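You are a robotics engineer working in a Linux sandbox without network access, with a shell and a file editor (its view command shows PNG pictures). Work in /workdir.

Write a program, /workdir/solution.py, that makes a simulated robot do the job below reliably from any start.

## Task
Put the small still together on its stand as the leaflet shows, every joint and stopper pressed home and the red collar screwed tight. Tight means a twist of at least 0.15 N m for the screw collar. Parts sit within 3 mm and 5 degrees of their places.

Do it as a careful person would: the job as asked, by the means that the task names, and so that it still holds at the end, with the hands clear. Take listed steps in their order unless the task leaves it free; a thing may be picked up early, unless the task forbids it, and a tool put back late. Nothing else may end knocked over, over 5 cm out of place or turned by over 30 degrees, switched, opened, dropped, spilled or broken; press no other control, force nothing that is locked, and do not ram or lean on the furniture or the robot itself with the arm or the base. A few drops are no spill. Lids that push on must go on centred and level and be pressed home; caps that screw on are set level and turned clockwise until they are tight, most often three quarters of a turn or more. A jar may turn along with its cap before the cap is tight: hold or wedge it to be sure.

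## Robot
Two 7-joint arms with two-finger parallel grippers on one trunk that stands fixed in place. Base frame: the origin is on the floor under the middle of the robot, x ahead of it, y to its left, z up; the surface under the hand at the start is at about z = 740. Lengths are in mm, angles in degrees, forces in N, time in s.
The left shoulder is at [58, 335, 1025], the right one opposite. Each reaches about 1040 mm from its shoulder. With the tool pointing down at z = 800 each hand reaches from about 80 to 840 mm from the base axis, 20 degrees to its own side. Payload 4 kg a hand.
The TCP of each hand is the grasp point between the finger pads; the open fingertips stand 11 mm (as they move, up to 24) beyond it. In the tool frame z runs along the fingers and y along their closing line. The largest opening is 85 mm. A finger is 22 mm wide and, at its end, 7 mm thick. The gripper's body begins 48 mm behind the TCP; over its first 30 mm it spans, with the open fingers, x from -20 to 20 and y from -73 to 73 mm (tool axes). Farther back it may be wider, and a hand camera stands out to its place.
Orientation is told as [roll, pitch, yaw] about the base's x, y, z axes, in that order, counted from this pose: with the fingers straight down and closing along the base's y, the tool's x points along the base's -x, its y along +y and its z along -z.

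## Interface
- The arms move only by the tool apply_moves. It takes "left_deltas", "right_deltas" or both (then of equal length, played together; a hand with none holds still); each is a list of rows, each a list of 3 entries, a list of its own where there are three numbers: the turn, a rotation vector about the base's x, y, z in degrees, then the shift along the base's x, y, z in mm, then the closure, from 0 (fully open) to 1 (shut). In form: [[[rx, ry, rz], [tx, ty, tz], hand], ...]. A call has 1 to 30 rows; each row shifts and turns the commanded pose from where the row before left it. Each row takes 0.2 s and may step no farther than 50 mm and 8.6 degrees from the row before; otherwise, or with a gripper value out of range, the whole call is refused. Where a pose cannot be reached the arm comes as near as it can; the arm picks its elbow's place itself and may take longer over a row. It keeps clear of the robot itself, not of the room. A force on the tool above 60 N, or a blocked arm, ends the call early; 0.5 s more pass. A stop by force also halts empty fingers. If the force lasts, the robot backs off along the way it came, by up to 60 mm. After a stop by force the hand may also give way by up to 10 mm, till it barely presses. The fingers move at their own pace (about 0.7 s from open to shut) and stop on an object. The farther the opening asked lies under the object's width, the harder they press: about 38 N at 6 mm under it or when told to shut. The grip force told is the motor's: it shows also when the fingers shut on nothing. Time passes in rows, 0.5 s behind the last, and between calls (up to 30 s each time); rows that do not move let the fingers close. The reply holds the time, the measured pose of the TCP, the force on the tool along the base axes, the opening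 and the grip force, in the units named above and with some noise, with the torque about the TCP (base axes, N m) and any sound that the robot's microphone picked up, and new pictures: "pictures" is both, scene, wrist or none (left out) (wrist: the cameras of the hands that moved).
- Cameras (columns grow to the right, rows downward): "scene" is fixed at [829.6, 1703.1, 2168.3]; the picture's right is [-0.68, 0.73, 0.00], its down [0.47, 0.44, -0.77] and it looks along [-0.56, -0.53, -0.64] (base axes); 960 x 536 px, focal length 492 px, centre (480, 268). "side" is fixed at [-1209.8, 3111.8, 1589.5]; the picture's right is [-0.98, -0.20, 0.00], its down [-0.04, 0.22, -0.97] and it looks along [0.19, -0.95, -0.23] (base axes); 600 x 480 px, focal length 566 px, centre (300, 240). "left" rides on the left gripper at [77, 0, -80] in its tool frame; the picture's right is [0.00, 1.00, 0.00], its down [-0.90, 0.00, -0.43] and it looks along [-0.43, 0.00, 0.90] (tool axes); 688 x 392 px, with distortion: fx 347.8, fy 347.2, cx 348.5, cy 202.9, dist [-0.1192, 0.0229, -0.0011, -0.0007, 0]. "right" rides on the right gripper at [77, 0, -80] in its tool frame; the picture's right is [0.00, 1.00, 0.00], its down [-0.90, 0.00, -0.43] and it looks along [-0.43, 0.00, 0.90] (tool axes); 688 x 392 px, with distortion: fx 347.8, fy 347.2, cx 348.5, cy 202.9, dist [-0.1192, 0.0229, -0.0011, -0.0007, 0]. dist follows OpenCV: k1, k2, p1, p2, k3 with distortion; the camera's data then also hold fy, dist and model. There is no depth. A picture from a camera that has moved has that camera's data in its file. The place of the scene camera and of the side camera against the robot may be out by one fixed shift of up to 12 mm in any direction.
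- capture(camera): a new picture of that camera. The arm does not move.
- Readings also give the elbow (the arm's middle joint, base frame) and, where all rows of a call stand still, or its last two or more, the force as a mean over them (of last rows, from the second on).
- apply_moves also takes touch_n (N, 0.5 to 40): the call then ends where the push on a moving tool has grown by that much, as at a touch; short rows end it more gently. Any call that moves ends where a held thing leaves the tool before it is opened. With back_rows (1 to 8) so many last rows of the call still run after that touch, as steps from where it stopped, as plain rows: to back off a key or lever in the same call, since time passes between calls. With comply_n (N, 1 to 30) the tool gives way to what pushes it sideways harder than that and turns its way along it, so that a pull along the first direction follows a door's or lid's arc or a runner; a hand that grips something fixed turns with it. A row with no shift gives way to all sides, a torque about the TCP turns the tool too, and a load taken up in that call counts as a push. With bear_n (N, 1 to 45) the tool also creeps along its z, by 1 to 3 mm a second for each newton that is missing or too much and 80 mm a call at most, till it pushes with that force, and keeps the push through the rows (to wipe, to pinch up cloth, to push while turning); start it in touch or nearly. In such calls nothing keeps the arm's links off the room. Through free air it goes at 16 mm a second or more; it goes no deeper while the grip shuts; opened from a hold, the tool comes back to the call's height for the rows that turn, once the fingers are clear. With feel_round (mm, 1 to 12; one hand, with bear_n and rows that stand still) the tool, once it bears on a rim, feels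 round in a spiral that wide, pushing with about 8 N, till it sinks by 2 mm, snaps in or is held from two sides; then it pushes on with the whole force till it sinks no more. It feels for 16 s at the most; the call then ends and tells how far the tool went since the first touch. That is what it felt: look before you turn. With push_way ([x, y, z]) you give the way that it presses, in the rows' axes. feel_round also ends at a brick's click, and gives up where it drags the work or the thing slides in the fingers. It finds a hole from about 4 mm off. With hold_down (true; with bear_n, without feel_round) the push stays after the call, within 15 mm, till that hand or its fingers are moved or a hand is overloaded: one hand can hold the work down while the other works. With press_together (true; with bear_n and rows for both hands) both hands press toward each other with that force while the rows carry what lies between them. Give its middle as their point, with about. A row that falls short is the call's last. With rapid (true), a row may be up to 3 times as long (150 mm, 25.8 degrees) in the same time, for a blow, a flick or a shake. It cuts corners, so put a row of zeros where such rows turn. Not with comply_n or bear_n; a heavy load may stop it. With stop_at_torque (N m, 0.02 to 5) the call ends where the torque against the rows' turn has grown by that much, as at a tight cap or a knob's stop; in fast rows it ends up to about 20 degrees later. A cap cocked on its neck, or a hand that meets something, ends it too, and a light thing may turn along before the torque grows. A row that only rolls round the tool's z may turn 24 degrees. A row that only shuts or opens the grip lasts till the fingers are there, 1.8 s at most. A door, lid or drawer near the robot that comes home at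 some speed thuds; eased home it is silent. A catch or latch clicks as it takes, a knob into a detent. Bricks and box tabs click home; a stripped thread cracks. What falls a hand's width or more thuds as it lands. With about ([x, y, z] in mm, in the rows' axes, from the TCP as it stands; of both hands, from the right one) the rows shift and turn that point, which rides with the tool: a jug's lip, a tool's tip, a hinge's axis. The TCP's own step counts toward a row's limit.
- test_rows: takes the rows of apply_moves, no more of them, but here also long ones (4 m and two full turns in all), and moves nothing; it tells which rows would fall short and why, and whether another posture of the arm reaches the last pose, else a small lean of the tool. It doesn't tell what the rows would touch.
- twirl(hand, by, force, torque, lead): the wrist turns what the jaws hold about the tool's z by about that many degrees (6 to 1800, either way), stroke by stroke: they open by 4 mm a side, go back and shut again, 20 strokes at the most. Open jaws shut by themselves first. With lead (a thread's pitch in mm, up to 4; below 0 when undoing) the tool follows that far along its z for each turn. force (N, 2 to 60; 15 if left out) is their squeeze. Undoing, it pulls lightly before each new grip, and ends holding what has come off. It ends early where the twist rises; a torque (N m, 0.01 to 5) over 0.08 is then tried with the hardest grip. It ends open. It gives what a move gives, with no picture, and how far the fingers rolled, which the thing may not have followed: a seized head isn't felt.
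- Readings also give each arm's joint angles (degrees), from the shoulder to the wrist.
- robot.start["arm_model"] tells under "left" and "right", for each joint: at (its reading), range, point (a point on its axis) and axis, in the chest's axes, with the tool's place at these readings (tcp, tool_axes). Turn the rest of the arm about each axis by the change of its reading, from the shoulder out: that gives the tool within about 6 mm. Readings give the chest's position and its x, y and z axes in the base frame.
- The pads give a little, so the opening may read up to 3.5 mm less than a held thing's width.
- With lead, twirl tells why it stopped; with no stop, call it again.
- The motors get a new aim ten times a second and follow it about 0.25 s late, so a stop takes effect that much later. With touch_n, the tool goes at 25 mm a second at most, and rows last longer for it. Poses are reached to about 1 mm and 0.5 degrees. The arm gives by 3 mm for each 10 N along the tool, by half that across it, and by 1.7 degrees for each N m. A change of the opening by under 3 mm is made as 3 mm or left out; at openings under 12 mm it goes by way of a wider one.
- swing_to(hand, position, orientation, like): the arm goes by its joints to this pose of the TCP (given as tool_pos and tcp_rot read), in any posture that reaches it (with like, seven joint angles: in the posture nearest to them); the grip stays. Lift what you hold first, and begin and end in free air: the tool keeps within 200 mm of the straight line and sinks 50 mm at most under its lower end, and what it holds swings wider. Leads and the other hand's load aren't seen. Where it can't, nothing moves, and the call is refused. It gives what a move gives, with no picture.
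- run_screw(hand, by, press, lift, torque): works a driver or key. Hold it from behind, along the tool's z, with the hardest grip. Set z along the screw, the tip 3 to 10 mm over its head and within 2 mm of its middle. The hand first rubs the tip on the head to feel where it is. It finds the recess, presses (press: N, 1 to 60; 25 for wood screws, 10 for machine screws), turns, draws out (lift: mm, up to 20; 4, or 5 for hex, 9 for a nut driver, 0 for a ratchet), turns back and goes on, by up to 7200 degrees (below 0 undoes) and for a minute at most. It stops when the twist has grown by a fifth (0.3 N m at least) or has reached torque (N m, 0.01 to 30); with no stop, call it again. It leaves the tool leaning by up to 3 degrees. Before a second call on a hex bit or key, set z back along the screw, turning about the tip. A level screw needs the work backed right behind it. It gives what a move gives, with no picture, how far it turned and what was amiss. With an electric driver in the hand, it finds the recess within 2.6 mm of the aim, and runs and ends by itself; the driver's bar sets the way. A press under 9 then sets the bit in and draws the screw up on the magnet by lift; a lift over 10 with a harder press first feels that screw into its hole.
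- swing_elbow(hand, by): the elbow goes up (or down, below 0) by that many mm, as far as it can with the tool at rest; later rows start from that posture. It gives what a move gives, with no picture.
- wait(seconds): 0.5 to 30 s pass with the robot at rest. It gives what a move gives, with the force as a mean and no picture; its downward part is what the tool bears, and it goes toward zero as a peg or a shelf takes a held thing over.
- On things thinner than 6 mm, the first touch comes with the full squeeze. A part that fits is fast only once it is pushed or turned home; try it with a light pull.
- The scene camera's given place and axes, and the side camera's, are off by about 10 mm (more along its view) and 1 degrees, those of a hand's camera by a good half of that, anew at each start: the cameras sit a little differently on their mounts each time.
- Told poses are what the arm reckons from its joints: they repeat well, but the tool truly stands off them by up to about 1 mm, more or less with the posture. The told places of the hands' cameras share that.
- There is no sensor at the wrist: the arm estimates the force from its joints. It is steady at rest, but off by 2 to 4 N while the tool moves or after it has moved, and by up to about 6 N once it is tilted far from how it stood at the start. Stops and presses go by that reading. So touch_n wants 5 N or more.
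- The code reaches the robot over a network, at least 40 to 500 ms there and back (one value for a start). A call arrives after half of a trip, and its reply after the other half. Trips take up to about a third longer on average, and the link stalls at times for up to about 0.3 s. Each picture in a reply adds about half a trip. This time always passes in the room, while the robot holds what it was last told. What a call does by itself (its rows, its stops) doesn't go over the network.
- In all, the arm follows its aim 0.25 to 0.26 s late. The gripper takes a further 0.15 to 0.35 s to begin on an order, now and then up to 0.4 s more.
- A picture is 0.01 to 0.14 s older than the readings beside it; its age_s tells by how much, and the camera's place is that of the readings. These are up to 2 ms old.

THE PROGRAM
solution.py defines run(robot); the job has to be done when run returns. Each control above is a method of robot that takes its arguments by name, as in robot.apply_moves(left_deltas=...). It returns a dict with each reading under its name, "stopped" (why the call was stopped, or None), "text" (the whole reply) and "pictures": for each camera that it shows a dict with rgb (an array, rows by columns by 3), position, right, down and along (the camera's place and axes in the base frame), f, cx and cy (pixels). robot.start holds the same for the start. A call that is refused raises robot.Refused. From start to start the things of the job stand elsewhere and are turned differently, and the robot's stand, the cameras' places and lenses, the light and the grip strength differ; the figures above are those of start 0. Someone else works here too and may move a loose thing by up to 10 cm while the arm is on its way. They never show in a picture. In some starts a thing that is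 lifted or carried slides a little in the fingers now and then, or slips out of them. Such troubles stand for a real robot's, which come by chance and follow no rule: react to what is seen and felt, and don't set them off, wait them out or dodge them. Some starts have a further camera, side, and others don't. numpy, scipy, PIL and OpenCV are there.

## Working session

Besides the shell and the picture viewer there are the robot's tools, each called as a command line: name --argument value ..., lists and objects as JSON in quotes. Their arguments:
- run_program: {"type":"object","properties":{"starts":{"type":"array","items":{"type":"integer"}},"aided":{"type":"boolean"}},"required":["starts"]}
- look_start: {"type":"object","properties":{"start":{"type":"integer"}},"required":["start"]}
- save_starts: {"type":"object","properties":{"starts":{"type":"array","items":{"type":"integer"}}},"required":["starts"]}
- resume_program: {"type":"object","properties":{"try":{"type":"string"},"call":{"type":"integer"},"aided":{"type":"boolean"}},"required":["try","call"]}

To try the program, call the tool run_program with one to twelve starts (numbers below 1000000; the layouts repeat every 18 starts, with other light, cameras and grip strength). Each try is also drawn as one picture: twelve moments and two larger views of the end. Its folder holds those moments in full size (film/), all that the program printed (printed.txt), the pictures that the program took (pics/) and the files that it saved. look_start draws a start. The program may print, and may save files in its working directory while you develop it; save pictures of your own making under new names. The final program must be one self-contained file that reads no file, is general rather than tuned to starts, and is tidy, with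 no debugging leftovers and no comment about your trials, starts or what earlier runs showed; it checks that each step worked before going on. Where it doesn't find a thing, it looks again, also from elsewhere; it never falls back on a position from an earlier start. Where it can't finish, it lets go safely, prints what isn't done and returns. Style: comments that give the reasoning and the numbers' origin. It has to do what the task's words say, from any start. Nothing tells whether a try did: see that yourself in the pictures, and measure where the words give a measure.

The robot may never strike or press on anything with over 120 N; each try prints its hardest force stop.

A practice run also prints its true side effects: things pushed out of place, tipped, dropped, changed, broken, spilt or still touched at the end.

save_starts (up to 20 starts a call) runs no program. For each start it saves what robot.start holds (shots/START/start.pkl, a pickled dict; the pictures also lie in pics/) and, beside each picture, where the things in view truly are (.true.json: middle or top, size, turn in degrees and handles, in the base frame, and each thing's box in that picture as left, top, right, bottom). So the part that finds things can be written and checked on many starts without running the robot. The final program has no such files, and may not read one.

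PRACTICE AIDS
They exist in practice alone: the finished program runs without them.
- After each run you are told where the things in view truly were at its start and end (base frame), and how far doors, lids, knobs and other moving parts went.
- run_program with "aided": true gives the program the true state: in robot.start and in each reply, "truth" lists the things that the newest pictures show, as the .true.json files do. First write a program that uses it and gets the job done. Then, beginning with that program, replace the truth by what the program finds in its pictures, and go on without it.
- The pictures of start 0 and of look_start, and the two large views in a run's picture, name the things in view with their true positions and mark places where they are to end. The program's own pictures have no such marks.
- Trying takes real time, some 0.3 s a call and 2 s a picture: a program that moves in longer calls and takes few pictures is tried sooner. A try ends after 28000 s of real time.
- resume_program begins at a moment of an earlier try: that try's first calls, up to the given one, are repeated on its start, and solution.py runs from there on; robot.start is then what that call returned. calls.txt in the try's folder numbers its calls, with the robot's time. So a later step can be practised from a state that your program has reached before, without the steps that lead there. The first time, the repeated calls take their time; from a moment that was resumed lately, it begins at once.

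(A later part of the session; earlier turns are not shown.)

```bash
cd /workdir && wc -l src/* && cat src/a_head.py src/d_things.py
```

```text
    86 src/a_head.py
    91 src/b_kin.py
   181 src/c_shapes.py
   163 src/d_things.py
   352 src/e_vision.py
   283 src/f_motion.py
   201 src/g_plan.py
   239 src/h_bench.py
   521 src/i_job.py
  2117 total
"""Builds the small still of the leaflet on its stand.

Lengths are in mm, forces in N, angles in degrees. A pose is a 4 x 4 matrix in the base frame.
"""
import contextlib
import itertools
from dataclasses import dataclass, replace

import cv2
import numpy as np
from scipy.linalg import block_diag
from scipy.spatial.transform import Rotation

X, Y, Z = np.eye(3)
NONE = np.zeros(3)
SIDES = ("left", "right")


# ---------------------------------------------------------------- poses

def unit(v):
    v = np.asarray(v, float)
    return v / np.maximum(np.linalg.norm(v, axis=-1, keepdims=True), 1e-12)


def turn(rotvec):
    """Rotation matrices of rotation vectors."""
    v = np.asarray(rotvec, float)
    return Rotation.from_rotvec(v.reshape(-1, 3), degrees=True).as_matrix().reshape(v.shape + (3,))


def turn_of(R):
    """Rotation vectors of rotation matrices."""
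    R = np.asarray(R, float)
    return Rotation.from_matrix(R.reshape(-1, 3, 3)).as_rotvec(degrees=True).reshape(R.shape[:-1])


def pose(R=np.eye(3), p=(0.0, 0.0, 0.0)):
    R, p = np.asarray(R, float), np.asarray(p, float)
    T = np.zeros(np.broadcast_shapes(R.shape[:-2], p.shape[:-1]) + (4, 4))
    T[..., :3, :3], T[..., :3, 3], T[..., 3, 3] = R, p, 1.0
    return T


def spin(angle, axis=Z):
    return pose(turn(np.multiply.outer(angle, axis)))


def shifted(T, by):
    return pose(p=by) @ T


def inverse(T):
    R = np.swapaxes(T[..., :3, :3], -1, -2)
    return pose(R, -np.einsum("...ij,...j->...i", R, T[..., :3, 3]))


def carry(T, points):
    """Points (n x 3) moved by one pose or by each of many."""
    return np.asarray(points, float) @ np.swapaxes(T[..., :3, :3], -1, -2) + T[..., None, :3, 3]


def frame(z, x):
    """The rotation whose z is along z and whose x is as near to x as can be."""
    z = unit(z)
    y = unit(np.cross(z, x))
    return np.stack(np.broadcast_arrays(np.cross(y, z), y, z), -1)


def angle_between(a, b):
    return np.degrees(np.arccos(np.clip(np.sum(unit(a) * unit(b), -1), -1, 1)))


def wrap(angle):
    return (np.asarray(angle) + 180.0) % 360.0 - 180.0


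def heading(v):
    return np.degrees(np.arctan2(v[..., 1], v[..., 0]))


def level(angle):
    """The level unit vector with that heading."""
    a = np.radians(angle)
    return np.stack([np.cos(a), np.sin(a), 0 * a], -1)



# ---------------------------------------------------------------- the things of the job
# Sizes are measured on the parts. A part's frame has its origin at the middle of its lower end and
# its z upward as it sits in the still; x points to its side branch, where it has one.

def cone(z=0.0, x=0.0):
    return rod(z, z + 21, 9.3, "white", x, foot=8.0)


def socket(top, x=0.0, length=22.0, r=12.3):
    return rod(top - length, top, r, "white", x, bore=r - 2.4)


TABLE = 740.0  # told by the task; the stand's height puts it right
SPAN = 120.0  # between the two pegs, and so between the bridge's legs
PARTS = {
    "heating block": Shape([rod(0, 40, 28.3, rim="white", bore=22)]),
    "cork mat": Shape([rod(0, 8, 28.8, "brown", bore=8.5)]),
    "flask": Shape([rod(0, 52, 20), rod(52, 61, 16), socket(82)]),
    "cooling block": Shape([rod(0, 38, 25.8, "blue", rim="white", bore=17.5)]),
    "column": Shape([cone(), rod(21, 28, 16.5), rod(28, 130, 11.5), socket(151)]),
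    "receiver": Shape([rod(0, 44, 16), socket(68)]),
    "gauze": Shape([rod(0, 88, 6.8, "copper")]),
    "adaptor": Shape([cone(), rod(21, 40, 12), socket(61), tube((10, 0, 28), (44, 0, 28), 5),
                      rod(22, 39, 10, x=45), socket(56, x=45, length=17, r=10.2)]),
    "sleeve": Shape([rod(0, 65, 21.9, "yellow", rim="white", bore=14.7)]),
    "condenser": Shape([cone(), rod(21, 88, 16), socket(109), *(tube((16, 0, z), (29.7, 0, z), 3.6, "green") for z in (32.4, 75))],
                       probes=[((0, 0, z), "blue") for z in range(35, 80, 6)]),
    "drying tube": Shape([rod(0, 16, 7.2, "white", foot=6.3), rod(16, 55, 11), rod(20, 50, 9.2, "brown"), rod(55, 69, 9)]),
    "bridge": Shape([cone(), rod(21, 40, 12), socket(60, length=20), tube((10, 0, 29), (110, 0, 49), 6),
                     cone(7, SPAN), rod(28, 67, 12, x=SPAN), rod(67, 80, 9, x=SPAN)]),
    "plug": Shape([rod(0.5, 10, 4.8, "green"), rod(10, 21.8, 8.8, "green")]),
    "bush": Shape([rod(0, 14, 6.3, "white", bore=3.3)]),
    "stopper": Shape([rod(0, 17, 6.9, "purple", foot=5.9), rod(17, 30.8, 11.5, "purple")]),
    "collar": Shape([rod(0, 21, 13, "red", rim="white", bore=4.2)]),
    "thermometer": Shape([rod(0, 46, 3), rod(46, 56, 7, "black"), rod(56, 103, 2.7, "white")]),
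}
HOT_TIP = np.array([SPAN, 0, 7])  # the end of the bridge's cone for the column
SQUAT = ("heating block", "cork mat", "cooling block")  # too wide to lie on their sides
BRANCHED = ("adaptor", "condenser", "bridge")  # all others are round about their z
# Tilt and roll of the rests that are not plain: on both ends, on a branch, on a thicker end.
RESTS = {"adaptor": [(29, 0), (90, 87), (90, -87)], "bridge": [(3, 0), (90, 90), (90, -90)], "column": [(92, 0)],
         "condenser": [(90, roll) for roll in (66, -66, 85, -85)], "stopper": [(72, 0)]}
IN_RACK = {"gauze": 4.0, "thermometer": 4.0, "bush": 26.0, "collar": 26.0}  # their lower ends above the table

# The stand and the racks have their origin on the table under their middle and their length along y.
STAND_TOP, RACK_TOP = 20.5, 26.0
STAND = Shape(boxes=[Solids.box((-50, -125, 0), (50, 125, STAND_TOP)), Solids.box((-12, -146, 0), (12, 146, 9)),
                     *(Solids.cylinder((0, y, 0), (0, y, 37), 8) for y in (SPAN / 2, -SPAN / 2))])
STAND.circle(np.array([0, SPAN / 2, STAND_TOP]), Z, -36, "white", FACE)
STAND.slab(49.75, 124.5, STAND_TOP, "white", "white")
STAND.probes += [((25 * s, SPAN / 2, STAND_TOP), "not white") for s in (1, -1)]


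def rack(half_x, half_y):
    shape = Shape(boxes=[Solids.box((-half_x, -half_y, 0), (half_x, half_y, RACK_TOP))])
    shape.slab(half_x + 0.1, half_y + 0.1, RACK_TOP, "white", "brown")
    shape.probes += [((0, s * (half_y + 15), RACK_TOP), "not brown") for s in (1, -1)]
    shape.probes += [((s * (half_x + 15), y, RACK_TOP), "not brown") for s in (1, -1) for y in (-80, 80)]
    return shape


LONG_RACK, WIDE_RACK = rack(28, 140), rack(58, 125)

# The leaflet's origin is the middle of its lower edge; it leans away from the robot.
LEAN = turn([0, 28.8, 0])
LEAFLET = Shape(boxes=[Solids.box((0, -210, 0), (8, 210, 298)).at(pose(LEAN)), Solids.box((0, -210, -5), (195, 210, 2)),
                       Solids.box((60, -180, 0), (195, 180, 110))])
LEAFLET.line((0, -200, 0), (0, 200, 0), -LEAN[:, 0], -LEAN[:, 2], "white", 24)
for _y in (-210, 210):
    LEAFLET.line(LEAN @ (0, _y, 10), LEAN @ (0, _y, 150), -LEAN[:, 0], np.sign(_y) * Y, "white", 10)
LEAFLET.probes += [(LEAN @ (0, y, z), "white") for y in (-204, -100, 0, 100, 204) for z in (6, 60)]
LEAFLET.probes += [((-6, y, 0), "not white") for y in (-190, -100, 0, 100, 190)]
LEAFLET.probes += [((10, y, 20), "not white") for y in (-220, 220)]
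FIXTURES = {"stand": STAND, "leaflet": LEAFLET, "wide rack": WIDE_RACK, "long rack": LONG_RACK}
SHAPES = {**FIXTURES, **PARTS}

# The pieces by which a part may be held, as numbers of its rods; and for a grasp of a short part from
# end to end, the heights of its ends and the radius of the smaller one.
HANDLES = {"heating block": [0], "cork mat": [0], "flask": [0, 2], "cooling block": [0], "column": [0, 2, 3],
           "receiver": [0, 1], "gauze": [0], "adaptor": [0, 2, 5], "sleeve": [0], "condenser": [0, 1, 2],
           "drying tube": [1, 3], "bridge": [2, 3, 5], "plug": [1], "bush": [0], "stopper": [1], "collar": [0],
           "thermometer": [1, 2]}
ENDS = {"plug": (0.5, 21.8, 4.8), "stopper": (0, 30.8, 5.9), "bush": (0, 14, 6.3), "drying tube": (0, 69, 6.3),
        "adaptor": (0, 61, 8), "collar": (0, 21, 9), "cork mat": (0, 8, 28), "heating block": (0, 40, 28),
        "cooling block": (0, 38, 25)}


# How far under a part's width the fingers are sent: the foam and the rubber give 1 mm for 4 and for
# 9 N and have to stay round; all other parts get the full squeeze.
SQUEEZE = {**dict.fromkeys(PARTS, 15.0), "sleeve": 4.5, "bush": 3.5}
PLAY = ("stand", "heating block", "cork mat", "cooling block", "gauze", "sleeve")  # not centred by a joint


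@dataclass
class Step:
    """The part goes straight down onto or into its base, till its origin is at seat in the base's frame."""
    name: str
    base: str
    seat: tuple
    depth: float  # how far the two overlap then
    press: float = 0.0  # the push that sends a joint or stopper home
    yaw: float = None  # the heading of a branched part's x
    short: float = 0.0  # how far above its seat the fingers have to let go of it


# The leaflet's order. A ground joint snaps home at about 16 N.
STEPS = [
    Step("heating block", "stand", (0, SPAN / 2, STAND_TOP + 1.5), 15),
    Step("cork mat", "stand", (0, -SPAN / 2, STAND_TOP + 1.5), 15),
    Step("flask", "heating block", (0, 0, 14), 26),
    Step("cooling block", "stand", (0, -SPAN / 2, STAND_TOP + 9.5), 7),
    Step("column", "flask", (0, 0, 61), 21, press=25),
    Step("receiver", "cooling block", (0, 0, 14), 24),
    Step("gauze", "column", (0, 0, 28.5), 122.5, short=46),
    Step("adaptor", "receiver", (0, 0, 47), 21, press=25, yaw=-90),
    Step("sleeve", "column", (0, 0, 28), 123),
    Step("condenser", "adaptor", (0, 0, 40), 21, press=25, yaw=0),
    Step("drying tube", "adaptor", (45, 0, 40), 16, press=25),
    Step("bridge", "condenser", (0, 0, 88.5), 21, press=25, yaw=90),
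    Step("plug", "drying tube", (0, 0, 59), 10, press=25),
    Step("bush", "bridge", (SPAN, 0, 75), 5),
    Step("stopper", "bridge", (0, 0, 43), 17, press=25),
    Step("collar", "bridge", (SPAN, 0, 77.5), 11.5),
    Step("thermometer", "collar", (0, 0, -25), 46, press=20),
]


# ---------------------------------------------------------------- the hand

OPEN = 85.0
CAMERA = pose(frame([-0.4305, 0, 0.9026], Y), [77, 0, -80])  # the told place of a hand's camera


def fingertip(gap):
    """How far the fingertips stand beyond the TCP: a 57.5 mm link carries them from 11 to 24 mm."""
    return np.sqrt(57.5 ** 2 - (gap / 2 - 5.5) ** 2) - 33.0


def hand_solids(gap):
    tip, solids = fingertip(gap), []
    for s in (1, -1):
        y = s * gap / 2
        solids += [Solids.box((-11, y, tip - 38), (11, y + s * 7.5, tip)),
                   Solids.box((-8, y, tip - 50), (8, y + s * 14, tip - 5)),
                   Solids.box((-20, y, tip - 62), (20, y + s * 18, tip - 37)),
                   Solids.box((-14, y, tip - 85), (14, y + s * 32, tip - 42)),
                   Solids.box((-20, s * 8, -80), (20, y + s * 14, tip - 58))]
    return Solids.union([*solids, Solids.cylinder((0, 0, -330), (0, 0, -70), 46)])


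def finger_shape(gap):
    """The dark outline of the pads and the light strips on their sides, as the hand's camera sees them."""
    tip, shape = fingertip(gap), Shape()
    for s in (1, -1):
        y = s * gap / 2
        shape.line((-7, y, tip), (7, y, tip), -s * Y, Z, "black", 5)
        shape.line((-11, y, tip - 28), (-11, y, tip - 5), -s * Y, -X, "black", 7)
        shape.line((11, y + s * 1.5, tip - 34), (11, y + s * 1.5, tip - 5), X, -s * Y, "white", 7)
        shape.line((11, y + s * 6.6, tip - 34), (11, y + s * 6.6, tip - 12), X, s * Y, "white", 6)
        shape.line((11, y + s * 3, tip - 37.5), (11, y + s * 6, tip - 37.5), X, -Z, "white", 3)
    return shape
```

```bash
cd /workdir && cat src/f_motion.py
```

```text
# ---------------------------------------------------------------- moving

class Trouble(Exception):
    """A step didn't work out; the text says how."""


class NoWay(Trouble):
    """No free way was found; the arm stands in free air."""


def hand_balls(*gaps):
    """The hand at these openings as balls (x, y, z, radius) in the tool frame; the fingertips' corners are sharp."""
    balls = []
    for gap, s in itertools.product(gaps, (1, -1)):
        tip, y = fingertip(gap), gap / 2
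        balls += [(x, s * (y + 3.75), tip - z, 3.75) for x in (-7.3, 0, 7.3) for z in (3.75, 11, 18, 26, 34)]
        balls += [(x, s * (y + out), tip - 0.3, 0.3) for x in (-10.7, 0, 10.7) for out in (0.3, 6.8)]
        balls += [(x, s * (y + 9.5), tip - z, 4.5) for x in (-4, 4) for z in (10, 18, 26, 34)]
        balls += [(x, s * (y + out), tip - z, 9) for x in (-11, 0, 11) for out, z in ((9.2, 46), (23, 52))]
        balls += [(x, s * (y + 20 + (85 - gap) * k), tip - z, 12) for x in (-8, 8) for k, z in ((0.1, 68), (0.2, 88))]
    balls += [(x, y, -76, 11) for x in (-9, 9) for y in (-18, 0, 18)]
    balls += [(0, 0, -z, r) for z, r in ((108, 42), (135, 42), (170, 42), (210, 44), (250, 48))]
    # The camera on its stalk, and the housing that stands out behind it.
    balls += [(80, -10, -95, 20), (80, 10, -95, 20), (53, 0, -110, 13), *((52, y, -150, 24) for y in (-28, 0, 28))]
    return np.array(balls)


def part_balls(name):
    """A part as a row of balls inside each of its pieces and small ones round both rims of it."""
    balls = []
    for r in PARTS[name].rods:
        length, R = np.linalg.norm(r.b - r.a), frame(r.b - r.a, [0.8, 0.6, 0.01])
        size, around = min(max(r.ra, r.rb), length / 2), level(np.linspace(0, 360, 3 + int(r.rb / 2.5), endpoint=False)) @ R.T
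        balls += [(*p, size) for p in np.linspace(r.a + size * R[:, 2], r.b - size * R[:, 2], int(np.ceil(length / 15)))]
        balls += [(*p, 1.0) for p in (*(r.a + (r.ra - 1) * around), *(r.b + (r.rb - 1) * around))]
    return np.array(balls)


def room_for(balls, T, solids, far=40.0):
    """The least distance to the solids of the balls, carried by each of the poses."""
    T, best = np.asarray(T), [[]]
    for some in np.array_split(T.reshape(-1, 4, 4), 1 + T.size * len(balls) // 1_000_000):
        best.append((solids.distance(carry(some, balls[:, :3]), far + 50) - balls[:, 3]).min(-1))
    return np.minimum(np.concatenate(best), far).reshape(T.shape[:-2])


def between(T0, T1, share):
    """Poses at these shares of the straight way from T0 to T1."""
    share = np.asarray(share, float)[..., None]
    return pose(turn(share * turn_of(T1[:3, :3] @ T0[:3, :3].T)) @ T0[:3, :3], T0[:3, 3] + share * (T1[:3, 3] - T0[:3, 3]))


class Arm:
    """One arm with its hand and camera. All poses here are true ones: told poses plus the eye's shift."""
    SWIVELS = np.array([0, 20, -20, 45, -45, 70, -70.0])
    STIFFNESS = 1.6  # N for each mm that the aim lies beyond a touch, as measured on the bench

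    def __init__(self, robot, side):
        self.robot, self.side, self.sign = robot, side, 1 if side == "left" else -1
        self.kin, self.eye, self.other = Kinematics(robot.start, side), Eye(), None
        self.closure, self.lag, self.random = 0.0, np.zeros(3), np.random.default_rng(0)
        self.holds, self.grip = None, None  # a part's name and its pose in the tool
        self.claim = Solids()  # the room that its next moves need
        self.heard, self.unloaded = 0, 0.0  # the snaps in its replies; the upward force read before a touch
        self.note(robot.start)

    def note(self, reply):
        self.told, self.q = told_pose(reply, self.side), np.array(reply[self.side + "_joint angles"], float)
        self.gap, self.force = reply[self.side + "_finger_gap"], np.array(reply[self.side + "_wrist_force"])

    def call(self, control, **arguments):
        """Runs one of the robot's controls, listens for joints that snap home and watches over what both hands hold."""
        try:
            reply = getattr(self.robot, control)(**arguments)
        except self.robot.Refused as refusal:
            raise NoWay(f"{control} was refused: {refusal}") from None
        self.heard += sum(line.count("snap") for line in reply["text"].splitlines() if line.startswith("heard"))
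        if control == "capture":
            return reply
        self.note(reply)
        self.other.note(reply)
        for arm in (self, self.other):
            # Fingers that get to the opening asked of them hold nothing.
            if arm.holds and arm.gap < OPEN * (1 - arm.closure) + 0.6:
                name, arm.holds = arm.holds, None
                raise Trouble(f"the {name} slipped out of the fingers")
        # A thing also "leaves the tool" where it only slides, or where both fingertips had pressed on it.
        if reply["stopped"] and control != "twirl" and not any(why in reply["stopped"] for why in ("was asked", "left the tool")):
            raise Trouble(f"the {self.side} arm was {reply['stopped']}")
        return reply

    @property
    def snaps(self):
        return self.heard + self.other.heard

    @property
    def T(self):
        return shifted(self.told, self.eye.shift + self.lag)

    def view(self):
        view = View(self.call("capture", camera=self.side)["pictures"][self.side], self.eye, self.gap)
        # The told places of tool and camera differ by one shift, which is averaged here.
        self.lag += 0.3 * (view.told[:3, 3] - self.told[:3, 3] - self.lag)
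        return view

    def rows(self, rows, **options):
        """Plays rows of a turn and a shift each; tells whether they ended at a touch."""
        rows = [[[float(v) for v in rotation], [float(v) for v in shift], float(self.closure)] for rotation, shift in rows]
        return bool(self.call("apply_moves", **{self.side + "_deltas": rows}, **options)["stopped"])

    def move(self, T, step=20.0, touch=None):
        """Goes straight to T in rows of at most that many mm, or till the push on the tool has grown by
        touch N. Tells whether it stopped short; after a touch the arm lets up."""
        rotation, shift = turn_of(T[:3, :3] @ self.T[:3, :3].T), T[:3, 3] - self.T[:3, 3]
        # A turn of one degree moves the ends of a held part by up to 1.5 mm.
        count = int(max(1, np.ceil(np.linalg.norm(shift) / step), np.ceil(np.linalg.norm(rotation) / min(6, step / 1.5))))
        return any(self.rows([(rotation / count, shift / count)] * min(30, count - done), **{"touch_n": touch} if touch else {})
                   for done in range(0, count, 30))

    def settle(self, T):
        """Goes to T and makes up for what the arm falls short."""
        for _ in range(3):
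            self.move(T, step=8)
            if np.linalg.norm(T[:3, 3] - self.T[:3, 3]) < 0.25:
                break
        self.unloaded = self.force[2]

    def press(self, force, give, step=3.0):
        """From a touch, pushes down till something snaps home, that force is met or the tool has sunk by
        give, and lets up again."""
        top, snaps, pushed = self.T[2, 3], self.snaps, 0.0
        while self.snaps == snaps and self.force[2] - self.unloaded < force and top - self.T[2, 3] < give and pushed < give + force:
            more = np.clip((force + 1 - self.force[2] + self.unloaded) / self.STIFFNESS, 1, step)
            self.rows([(NONE, -more * Z), (NONE, NONE), (NONE, NONE)])
            pushed += more
        # First the arm's own give is taken back, then that of the glassware.
        self.rows([(NONE, (pushed - top + self.T[2, 3] - 0.5) / 3 * Z)] * 3)
        for _ in range(3):
            if self.force[2] - self.unloaded > 4:
                self.rows([(NONE, min(2, (self.force[2] - self.unloaded - 1) / self.STIFFNESS) * Z), (NONE, NONE)])

    def set_gap(self, gap):
        self.closure = float(np.clip(1 - gap / OPEN, 0, 1))
        self.rows([(NONE, NONE)])

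    def swing(self, q, T=None, piece=60):
        """Goes by the joints to q, in pieces short enough for swing_to to keep to that line."""
        q0, count = self.q, int(np.ceil(np.abs(q - self.q).max() / piece + 1e-6))
        for i in range(1, count + 1):
            like = q0 + (q - q0) * i / count
            goal = shifted(T, -self.eye.shift - self.lag) if T is not None and i == count else self.kin.forward(like)[0]
            try:
                aim = dict(hand=self.side, position=goal[:3, 3].tolist(), orientation=told_angles(goal), like=like.tolist())
                if self.call("swing_to", **aim)["stopped"]:
                    self.call("swing_to", **aim)
            except NoWay:
                if piece < 20:
                    raise
                return self.swing(q, T, piece / 4)

    def solids(self, *without, q=None):
        """The arm as it stands, or as it would in the posture q."""
        T, joints, _ = self.kin.forward(self.q if q is None else q)
        T, joints = self.T if q is None else T, joints[[1, 3, 5]]
        links = [Solids.cylinder(a - 50 * unit(b - a), b + 50 * unit(b - a), 55) for a, b in zip(joints, joints[1:])]
        held = [PARTS[self.holds].solids.at(T @ self.grip)] if self.holds not in (None, *without) else []
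        camera = Solids.union([Solids.box((35, -22, -118), (97, 22, -78)), Solids.box((30, -44, -170), (72, 44, -130))])
        return Solids.union([*links, hand_solids(self.gap).at(T), camera.at(T), *held])

    def sweep(self, q, way):
        """All that the arm takes up as it goes through these poses from the posture q."""
        return Solids.union(self.solids(q=(q := self.kin.follow(q, T)[0])) for T in way)

    def balls(self):
        """The hand and what it holds."""
        if not self.holds:
            return hand_balls(self.gap)
        held = part_balls(self.holds)
        return np.concatenate([hand_balls(self.gap), np.c_[carry(self.grip, held[:, :3]), held[:, 3]]])

    def link_room(self, q, solids):
        """The least distance of upper arm and forearm to the solids, and of the hand to the arm's own foot."""
        T, points, _ = self.kin.forward(q)
        share = np.linspace(0.25, 1, 4)[:, None]
        links = np.concatenate([points[..., [i], :] + share * (points[..., [i + 2], :] - points[..., [i], :]) for i in (1, 3)], -2)
        foot = Solids.cylinder(self.kin.shoulder - 300 * Z, self.kin.shoulder + 80 * Z, 70)
        own = foot.distance(carry(T, [(0, 0, z) for z in (0, -100, -200, -300)])).min(-1) - 60
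        return np.minimum(solids.distance(links, 160).min(-1) - 55, own)

    def rooms(self, q, solids):
        """For each posture, the distance to the solids of each ball and last of the links, up to 40 mm."""
        balls = self.balls()
        each = solids.distance(carry(self.kin.forward(q)[0], balls[:, :3]), 90) - balls[:, 3]
        return np.minimum(np.concatenate([each, self.link_room(q, solids)[..., None] - 10], -1), 40)

    def room(self, q, solids):
        return self.rooms(q, solids).min(-1)

    def strain(self, T):
        """A quick guess at the cost that reach() would find for each pose."""
        swivel, flip = (a.ravel() for a in np.meshgrid(self.SWIVELS, (1, -1)))
        q, ok = self.kin.postures(T[..., None, :, :], swivel, flip)
        return np.where(ok & (self.kin.slack(q) > 9), np.abs(swivel) / 30 + self.awkward(q), np.inf).min(-1)

    def awkward(self, q):
        # Near a joint's end the arm would swing its elbow out by itself; a straight wrist spins.
        return np.maximum(0, 30 - self.kin.slack(q)) / 6 + np.maximum(0, 25 - np.abs(q[..., 5])) / 5

    def reach(self, ways, solids):
        """For each way (n x k poses, gone through by straight moves) the best posture at its first pose,
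        and that posture's cost, which is infinite where there is none."""
        swivel, flip = (a.ravel() for a in np.meshgrid(self.SWIVELS, (1, -1)))
        q, ok = self.kin.postures(ways[:, :1], swivel, flip)
        way, kind = np.nonzero(ok)
        cost, now = np.abs(swivel[kind]) / 30, q[way, kind]
        first = now = self.kin.follow(now, ways[way, 0])[0] if len(way) else now
        for k in range(ways.shape[1] if len(way) else 0):
            now, fine = self.kin.follow(now, ways[way, k])
            slack, room = self.kin.slack(now), self.link_room(now, solids)
            hard = self.awkward(now) + np.maximum(0, 70 - room) / 20
            cost = cost + np.where(fine & (slack > 9) & (room > 30), hard / ways.shape[1], np.inf)
        costs = np.full(ok.shape, np.inf)
        costs[way, kind], q[way, kind] = cost, first
        best = np.arange(len(q)), np.argmin(costs + np.abs(q - self.q).sum(-1) / 400, 1)
        return q[best], costs[best]

    def path(self, goal, solids):
        """Postures that lead to the goal by straight lines in the joints, clear of the solids."""
        ends = np.array([self.q, goal])
        spare = self.rooms(ends, solids) - 2

        def free(a, b):
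            q = np.linspace(a, b, 2 + int(np.abs(b - a).max() / 1.5))
            # Each ball keeps 25 mm, but less near an end where it has less itself.
            away = np.maximum(0, np.abs(q[:, None] - ends).max(-1, keepdims=True) - 4)
            need = np.minimum(25, (spare + 0.8 * away).min(1))
            return np.all(self.rooms(q[::6], solids) >= need[::6]) and np.all(self.rooms(q, solids) >= need)
        if free(*ends):
            return [goal]
        # A tree grows from either end, mostly toward postures with the hand raised, till the two meet.
        random, trees = self.random, [[(q, None)] for q in ends]
        for attempt in range(400):
            tree, other = trees[attempt % 2], trees[1 - attempt % 2]
            aim = ends[0] + random.uniform(-0.1, 1.1) * (ends[1] - ends[0]) + random.normal(0, 8 + attempt / 8, 7)
            aim = np.clip(aim - [0, random.uniform(0, 25), 0, 0, 0, 0, 0], self.kin.low + 10, self.kin.high - 10)
            near = min(tree, key=lambda node: np.linalg.norm(node[0] - aim))
            aim = near[0] + (aim - near[0]) * min(1, random.uniform(15, 70) / np.abs(aim - near[0]).max())
            if self.kin.slack(aim) > 5 and free(near[0], aim):
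                tree.append((aim, near))
                meet = min(other, key=lambda node: np.linalg.norm(node[0] - aim))
                if free(aim, meet[0]):
                    break
        else:
            raise NoWay(f"no free way for the {self.side} arm")

        def trail(node):
            return [node[0], *trail(node[1])] if node else []
        steps = trail(tree[-1])[::-1] + trail(meet)
        steps, short = steps if tree is trees[0] else steps[::-1], []
        while len(steps) > 1:
            steps = steps[next(i for i in range(len(steps) - 1, 0, -1) if i == 1 or free(steps[0], steps[i])):]
            short.append(steps[0])
        return short

    def back_off(self, solids):
        """Draws the hand back along its fingers till it is clear, as far as the arm reaches."""
        way = self.T @ pose(p=-np.outer(np.arange(20, 121, 10.0), Z))
        q, reached = self.kin.follow(np.tile(self.q, (len(way), 1)), way, 6)
        way = way[:max(1, np.cumprod(reached & (self.kin.slack(q) > 6)).sum())]
        T = way[np.argmax(room_for(self.balls(), way, solids, 28))]
        if self.move(T, step=8):
            self.move(T, step=8)
        self.claim = Solids()

    def travel(self, q, T, solids):
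        """Goes to the pose T in the posture q; where room is short there, it comes down from above."""
        over, reached = self.kin.follow(q, shifted(T, 35 * Z))
        roomier = reached and self.room(over, solids) - 5 > self.room(q, solids) < 25
        for step in self.path(over, solids) if roomier else self.path(q, solids)[:-1]:
            self.swing(step)
        self.swing(q, T)
```

```bash
cd /workdir && sed -n 1,330p src/i_job.py
```

```text
# ---------------------------------------------------------------- handling a part

STANDING = ("heating block", "cork mat", "flask", "cooling block", "receiver", "sleeve", "bridge", "stopper", "plug", "bush", "collar")
TOUCH = 6.0  # N; the force is reckoned from the joints, so a lighter touch can't be told


def upright(T):
    """The pose with the same origin and heading whose z is straight up."""
    return pose(frame(Z, T[:3, 0]), T[:3, 3])


class Handler(Bench):
    """Takes parts up, carries them and puts them down on the table."""

    def __init__(self, robot):
        super().__init__(robot)
        self.shunned = []  # tool poses from which a try has failed
        self.inspected = None  # the part that a close look has just found

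    def planner(self, name, things=None, arms=None):
        return Planner(name, arms or self.arms, self.room, things or self.things(name), self.shunned)

    def free_spots(self, name):
        """Two places on either side where a part and a hand have most room, within easy reach."""
        grid = np.array([(x, y, self.table + 10) for x in range(340, 661, 20) for y in range(-480, 481, 20)])
        stand = self.places["stand"][:3, 3]
        room = np.minimum(self.things(name).distance(grid), np.minimum(grid[:, 0] - stand[0] + 320, grid[:, 1] - stand[1] + 560))
        worth, spots = np.minimum(room, 150) - np.hypot(grid[:, 0] - 460, np.abs(grid[:, 1]) - 260) / 8, []
        for side in (1, -1, 1, -1):
            spots.append(grid[np.argmax(np.where(side * grid[:, 1] > 0, worth, -np.inf))] * (1, 1, 0))
            worth[np.linalg.norm(grid[:, :2] - spots[-1][:2], axis=1) < 120] = -1e3
        return np.array(spots)

    def table_places(self, name, T, count=1):
        """Sets of poses in which a part that is now at T can be left on the table, each with their costs:
        standing, and in so many of the ways of lying that are nearest to T."""
        rests, sets = usual_rests(name, self.table), []
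        lying = sorted((rest for rest in rests[1:] if rest[2, 2] < 0.5), key=lambda rest: -rest[2, :3] @ T[2, :3])
        standing = [rests[name == "bridge"]] if name in STANDING else []
        for rest in standing + lying[:count]:
            turned = spin(np.arange(0, 360, 30.0)) @ shifted(rest, -carry(rest, [PARTS[name].middle])[0] * (1, 1, 0))
            places = shifted(turned[:, None], self.free_spots(name)).reshape(-1, 4, 4)
            room = room_for(part_balls(name), places, self.things(name))
            if (room > 15).any():
                sets.append((places[room > 15], 0.5 * (rest[2, 2] > 0.5 and bool(lying)) + (40 - room[room > 15]) / 25))
        return sets

    def pick(self, name, move):
        """Takes the part, after making sure that it is still there, and lifts it."""
        arm, grasp, views = move.arm, move.grasp, []
        self.shunned.append(self.places[name] @ grasp.T)
        arm.set_gap(grasp.opening)
        self.go(arm, pick_way(self.places[name] @ grasp.T))
        start = arm.T
        try:
            for back in (14, 0):
                views.append(self.view(arm))
                T, score = self.measure(name, self.places[name], views, doubt(1, 4, 3, 1))
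                say("  seen", score, carry(T, [PARTS[name].middle]) - carry(self.places[name], [PARTS[name].middle]), off(name, T))
                # Glass seen along its axis shows little; then the close look's place is kept.
                if score > 0.35:
                    self.places[name] = at_rest(name, T, self.table)
                elif score < 0.08 or back and self.inspected != name:
                    raise Trouble(f"the {name} isn't where it was")
                # A tilted arm may feel a touch where there is none, so only the third one counts.
                T = self.places[name] @ grasp.T @ pose(p=-back * Z)
                if all(arm.move(T, step=5 if back else 2, touch=10) for _ in range(3)):
                    raise Trouble(f"the hand met something on its way to the {name}")
            arm.set_gap(max(0, grasp.width - SQUEEZE[name]))
            say("  grip", arm.gap, grasp.width, arm.force)
            if not -min(6, SQUEEZE[name] - 0.7) < arm.gap - grasp.width < 3:
                raise Trouble(f"the fingers didn't get hold of the {name}")
        except Trouble:
            arm.set_gap(grasp.opening)
            arm.move(start, step=8)
            self.inspect(name)
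            self.inspected = name
            raise
        # The fingers push the part to the middle between them.
        grip = inverse(arm.T) @ self.places.pop(name)
        arm.holds, arm.grip, self.inspected = name, shifted(grip, -(grip @ grasp.T)[1, 3] * Y), None
        self.shunned.pop()
        arm.move(shifted(arm.T, BACK * Z), step=8)

    def in_hand(self, arm, own, views):
        """Measures how the part sits in the fingers, which it may have slid through, and tells whether it
        was seen. The hand's own view helps to tell what has happened; the other hand's give the place."""
        name, grasp, T = arm.holds, inverse(arm.grip), arm.T @ arm.grip
        axes, roll = block_diag(arm.T[:3, :3], arm.T[:3, :3]), np.append(T[:3, 2], NONE) * np.radians(4) * (name in BRANCHED)

        def sure(*spread):
            spread = axes @ np.diag(np.append(np.radians(spread[:3]), spread[3:]) ** 2) @ axes.T
            return np.linalg.inv(spread + np.outer(roll, roll))
        rolls = spin(np.array([0, 5, -5.0] if name in ("adaptor", "condenser") else [0.0]))
        found, score = self.measure(name, T, [own, *views], sure(0.25, 0.4, 0.25, 2, 2, 2), rolls)
        # Between flat pads a part can turn about their closing line and slide along them, and little else.
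        slides = [NONE, 7 * X, -7 * X, 7 * Z, -7 * Z] if score < 0.45 else [NONE]
        tries = np.array([grasp @ pose(turn(angle * Y), slide) @ arm.grip for angle in (0, 6, -6, 14, -14) for slide in slides])
        slid, slid_score = self.measure(name, T, [own, *views], sure(1, 5, 1, 4, 2, 4), (tries[:, None] @ rolls).reshape(-1, 4, 4))
        say("  held", score, twist(found, T, NONE) * np.repeat([57.3, 1], 3), slid_score, twist(slid, T, NONE) * np.repeat([57.3, 1], 3))
        found, score = self.measure(name, slid if slid_score > score + 0.06 else found, views or [own], sure(0.25, 0.4, 0.25, 2, 2, 2))
        say("  ->", score, off(name, found))
        if score > 0.25:
            arm.grip = inverse(arm.T) @ found
        return score > 0.25

    def bring(self, arm, goals, rise, first=None):
        """Carries the held part to rise above first, or else above the best of the goals that the hand
        can get to as it now holds it. Gives the pose taken."""
        held = Grasps(inverse(arm.grip)[None], np.array([arm.gap]), np.array([arm.gap + 6]), np.zeros(1))
        costs = self.planner(arm.holds, arms=[arm]).costs(held, goals)[0, 0]
        others = [goals[k] for k in np.argsort(costs)[:6] if np.isfinite(costs[k])]
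        for goal in others if first is None else [first, *others]:
            with contextlib.suppress(NoWay):
                self.go(arm, place_way(goal @ held.T[0], rise))
                return goal
        raise NoWay(f"the {arm.holds} can't be brought to its place")

    def lower(self, arm, T, lowest=-3.0, step=1.0):
        """Goes down till it touches or is lowest above T; gives how far above T it then is."""
        arm.move(shifted(T, lowest * Z), step, TOUCH)
        say("  low", arm.T[2, 3] - T[2, 3], arm.force)
        return arm.T[2, 3] - T[2, 3]

    def let_go(self, arm, opening):
        self.places[arm.holds], arm.holds = arm.T @ arm.grip, None
        arm.set_gap(opening)
        arm.back_off(self.world(arm))

    def put_down(self, arm, move=None):
        """Leaves the held part on the table, at the move's goal if there is one."""
        name, sets = arm.holds, self.table_places(arm.holds, arm.T @ arm.grip, 4)
        try:
            goal = self.bring(arm, np.concatenate([np.zeros((0, 4, 4)), *(places for places, _ in sets)]), HOVER + 10, move and move.goal)
        except NoWay:
            # Then it is set down as it hangs under the hand, and may topple.
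            down = pose(turn(np.outer(np.arange(0, 360, 45.0), Z))[:, None] @ TOOL_DOWN, self.free_spots(name))
            reach = (arm.balls()[:, 2] + arm.balls()[:, 3]).max()
            goal = self.bring(arm, shifted(down.reshape(-1, 4, 4), (self.table + reach + 2) * Z) @ arm.grip, HOVER + 10)
        self.in_hand(arm, self.view(arm), self.look(arm.other, carry(arm.T @ arm.grip, PARTS[name].marks), 2, name))
        T = goal @ inverse(arm.grip)
        arm.settle(shifted(T, 15 * Z))
        self.lower(arm, T)
        self.let_go(arm, move.grasp.opening if move else arm.gap + 10)
        self.places[name] = goal

    def way_aside(self, name, things=None):
        """The cheapest Move that takes a part to a free place on the table, or None."""
        planner, best = self.planner(name, things), None
        for places, cost in self.table_places(name, self.places[name]):
            best = planner.move(self.places[name], places, HOVER, cost, best.cost if best else 16.0) or best
        return best

    def set_aside(self, names):
        """Moves the first of these parts that can be moved, and tells whether there was one."""
        for name in names:
            if move := self.way_aside(name):
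                say("aside", name, move.arm.side, move.cost, move.goal[:3, 3])
                self.pick(name, move)
                self.put_down(move.arm, move)
                return True
        return False

    def near(self, name, poses, within):
        """The other loose parts that come so near to this one at any of the poses, the nearest first."""
        room = {other: room_for(part_balls(name), poses, PARTS[other].solids.at(self.places[other]), 200).min()
                for other in self.loose() if other != name}
        return sorted((other for other in room if room[other] < within), key=room.get)


# ---------------------------------------------------------------- building the still

IN_STILL = doubt(0.2, 1, 2, 1.5)  # a part that stands in the still, as the other hand's camera sees it
TOWER = ("receiver", "adaptor", "condenser", "drying tube")  # joined to each other, but loose in their block
ASIDES = np.array([NONE, *(1.3 * level(np.arange(0, 360, 90.0)))])  # a cone finds its socket from 1.5 mm off
TIGHT = 0.22  # N m; half as much again as the task asks


class Job(Handler):
    """Fits the parts in the leaflet's order. A part is fitted once it has been let go of in its place, and
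    home once that has been heard, felt or seen."""

    def __init__(self, robot):
        super().__init__(robot)
        self.unfound, self.home, self.placer = set(), set(), self.arms[0]  # placer: the arm last at the still

    def seat(self, step):
        """The part's pose in the finished still."""
        base = self.places["stand"] if step.base == "stand" else self.seat(next(s for s in STEPS if s.name == step.base))
        return pose(turn((step.yaw or 0) * Z), carry(base, [step.seat])[0])

    def goals(self, step):
        """The poses in which the fingers may let go of the part, and their costs. The adaptor may go in any
        way round, since the receiver can be turned with it afterwards."""
        angles = np.arange(0, 360 if step.yaw is None or step.name == "adaptor" else 1, 15.0)
        return shifted(self.seat(step), step.short * Z) @ spin(angles), (step.name == "adaptor") * np.sqrt(np.abs(wrap(angles)) / 45)

    def cornered(self):
        """The loose parts near the stand that a hand could hardly get at once the still has grown."""
        places, names = dict(self.places), []
        for step in STEPS:
            if step.name in self.loose():
                things = Solids.union(SHAPES[name].solids.at(T) for name, T in places.items() if name != step.name)
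                off_stand = carry(inverse(places["stand"]) @ places[step.name], PARTS[step.name].marks)
                if np.abs(off_stand[:, 1]).min() < 240 and off_stand[:, 0].max() > -150:
                    later, now = self.way_aside(step.name, things), self.way_aside(step.name)
                    say("  cornered?", step.name, now and now.cost, later and later.cost)
                    if now and (not later or later.cost > max(6, now.cost + 2.5)):
                        names.append(step.name)
            places[step.name] = self.seat(step)
        return names

    def plan(self, step):
        """The next Move for this step, or None, and whether it brings the part to its seat. Where no one
        grasp serves well at both ends, the part stops over on the table."""
        name, rise = step.name, step.depth - step.short + HOVER
        planner, T, (goals, dislike) = self.planner(name), self.places[name], self.goals(step)
        best = direct = planner.move(T, goals, rise, dislike)
        if not direct or direct.cost > 6:
            for places, cost in self.table_places(name, T):
                best = planner.by_way_of(T, places, cost + 2.5, goals, rise, best.cost if best else 25.0) or best
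        return best, best is direct

    def pieces(self, names, T):
        """The rods of these parts, in the frame T."""
        return [replace(r, **dict(zip("ab", carry(inverse(T) @ self.places[name], [r.a, r.b])))) for name in names for r in PARTS[name].rods]

    def tower_foot(self):
        """The frame of the cold tower: the middle of its foot, with x toward the side arm."""
        return pose(self.places["adaptor"][:3, :3], self.places["receiver"][:3, 3])

    def move_tower(self, foot):
        change = foot @ inverse(self.tower_foot())
        self.places.update({name: change @ self.places[name] for name in TOWER if name in self.fitted})

    def sight_tower(self, views):
        """Measures how the cold tower is turned and how it leans; its block leaves it 5 degrees for that."""
        names, foot = [name for name in TOWER if name in self.fitted], self.tower_foot()
        tries = pose(turn(list(itertools.product((0, 2, -2), (0, 2, -2, 4), (0, 6, -6)))))
        found, score = best_fit(Shape(self.pieces(names, foot)), foot, views, doubt(1.5, 4, 2, 1.5), self.screens(*names), tries)
        if score > 0.3:
            self.move_tower(found)
        say("  tower", score, heading(found[:3, 0]), angle_between(found[:3, 2], Z), off(names[-1], self.places[names[-1]]))
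        return score > 0.3

    def mouth(self, base, point, views):
        """Where the views show this point of the base, or None. All joined pieces right under it count,
        since the mouth itself may be clear glass."""
        shape, T, names = SHAPES[base], self.places[base], [base]
        if base not in PLAY:
            T, point, names = T @ pose(p=point), NONE, [name for name in self.fitted if name not in PLAY]
            shape = Shape([r for r in self.pieces(names, T) if np.abs([r.a[:2], r.b[:2]]).max() < 5 and r.b[2] > -80])
        found, score = best_fit(shape, T, views, doubt(0.02, 0.2, 2, 1) if base == "stand" else IN_STILL, self.screens(*names), pose(p=3 * ASIDES))
        say("  mouth", score, (carry(found, [point]) - carry(T, [point]))[0])
        return carry(found, [point])[0] if score > 0.3 else None

    def line_up(self, arm, step, goal):
        """Has the other hand's camera look at the held part and the mouths under it from two sides, so that
        its own errors are the same for both. Gives the tool's pose with the part on its seat, and the base's mouth."""
        name, views, own = step.name, [], self.view(arm)
        mouths, anchor = [(step.base, step.seat + step.depth * Z)], step.depth * Z
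        if name == "bridge":
            mouths, anchor = [*mouths, ("column", PARTS["column"].marks[-1])], anchor + HOT_TIP
        for lowest in (25, 15):
            points = [carry(self.places[base], [point])[0] - 15 * Z for base, point in mouths]
            views += self.look(arm.other, [*points, *carry(arm.T @ arm.grip, PARTS[name].marks)], 2, name, step.base, lowest=lowest)
            if name == "bridge":
                self.sight_tower(views)
            found = [self.mouth(base, point, views) for base, point in mouths]
            if self.in_hand(arm, own, views) and all(point is not None for point in found):
                R = (goal if name in BRANCHED else upright(arm.T @ arm.grip))[:3, :3]
                return pose(R, found[-1] - R @ anchor) @ inverse(arm.grip), found[0]
        raise Trouble(f"the {name} and its seat can't be made out")

    def hook(self, arm, seated, mouth):
        """The drying tube makes the cold tower lean. So the bridge is tipped by 6 degrees, which lets its cold
        cone go 8 mm into that tower while the hot one stays 4.5 mm over the column, and draws the tower
        upright. Gives the tool's pose for that, or None if the cone didn't go in."""
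        bridge = seated @ arm.grip
        R = turn(-6 * bridge[:3, 1]) @ bridge[:3, :3]
        for aside in ASIDES:
            T = pose(R, mouth + aside - 8 * Z) @ inverse(arm.grip)
            arm.settle(shifted(T, 12 * Z))
            if self.lower(arm, T, 0) < 4:
                return pose(R, carry(bridge, [HOT_TIP])[0] + (21 + 4.5) * Z - R @ HOT_TIP) @ inverse(arm.grip)
            arm.move(shifted(T, 12 * Z), step=2)
        return None

    def enter(self, arm, step, seated, start):
        """Lowers the held part from start and presses it home, if it is a joint. Tells whether it is in;
        where it has landed on the rim, it goes back."""
        snaps = arm.snaps
        arm.settle(start)
        left = self.lower(arm, seated, 12) if step.name == "bridge" else 0
        if left < 15:
            left = self.lower(arm, seated, step.short or -3, 1 if step.depth < 50 else 2)
            if step.press and left < step.depth - 2.5 and arm.snaps == snaps:
                arm.press(step.press, left + 3)
                left = arm.T[2, 3] - seated[2, 3]
        if arm.snaps > snaps:
            self.home.add(step.name)
        elif left > step.depth * (0.5 if step.press or step.depth < 12 else 0.75):
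            arm.move(start, step=2)
            return False
        return True

    def insert(self, arm, step, move):
        """Puts the held part on its seat. Where it lands on the rim instead, it tries the spots round about
        and then looks again."""
        name, rise = step.name, step.depth - step.short + HOVER
        goal = self.bring(arm, self.goals(step)[0], rise, move.goal)
        for _ in range(3):
            seated, mouth = self.line_up(arm, step, goal)
            hover = shifted(seated, (step.depth + HOVER) * Z)
            try:
                arm.settle(shifted(seated, np.clip(arm.T[2, 3] - seated[2, 3], step.depth + 4, step.depth + HOVER) * Z))
                start = self.hook(arm, seated, mouth) if name == "bridge" else shifted(seated, (step.depth + 4) * Z)
                if start is not None and any(self.enter(arm, step, shifted(seated, aside), shifted(start, aside)) for aside in ASIDES):
                    break
            except Trouble:
                arm.move(shifted(arm.T, max(0, hover[2, 3] - arm.T[2, 3]) * Z), step=5)
                raise
            arm.move(shifted(arm.T, (hover[2, 3] - arm.T[2, 3]) * Z), step=5)
        else:
            self.shunned.append(seated)
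            raise Trouble(f"the {name} doesn't go onto its seat")
        self.fitted.append(name)
        self.let_go(arm, move.grasp.opening)
```

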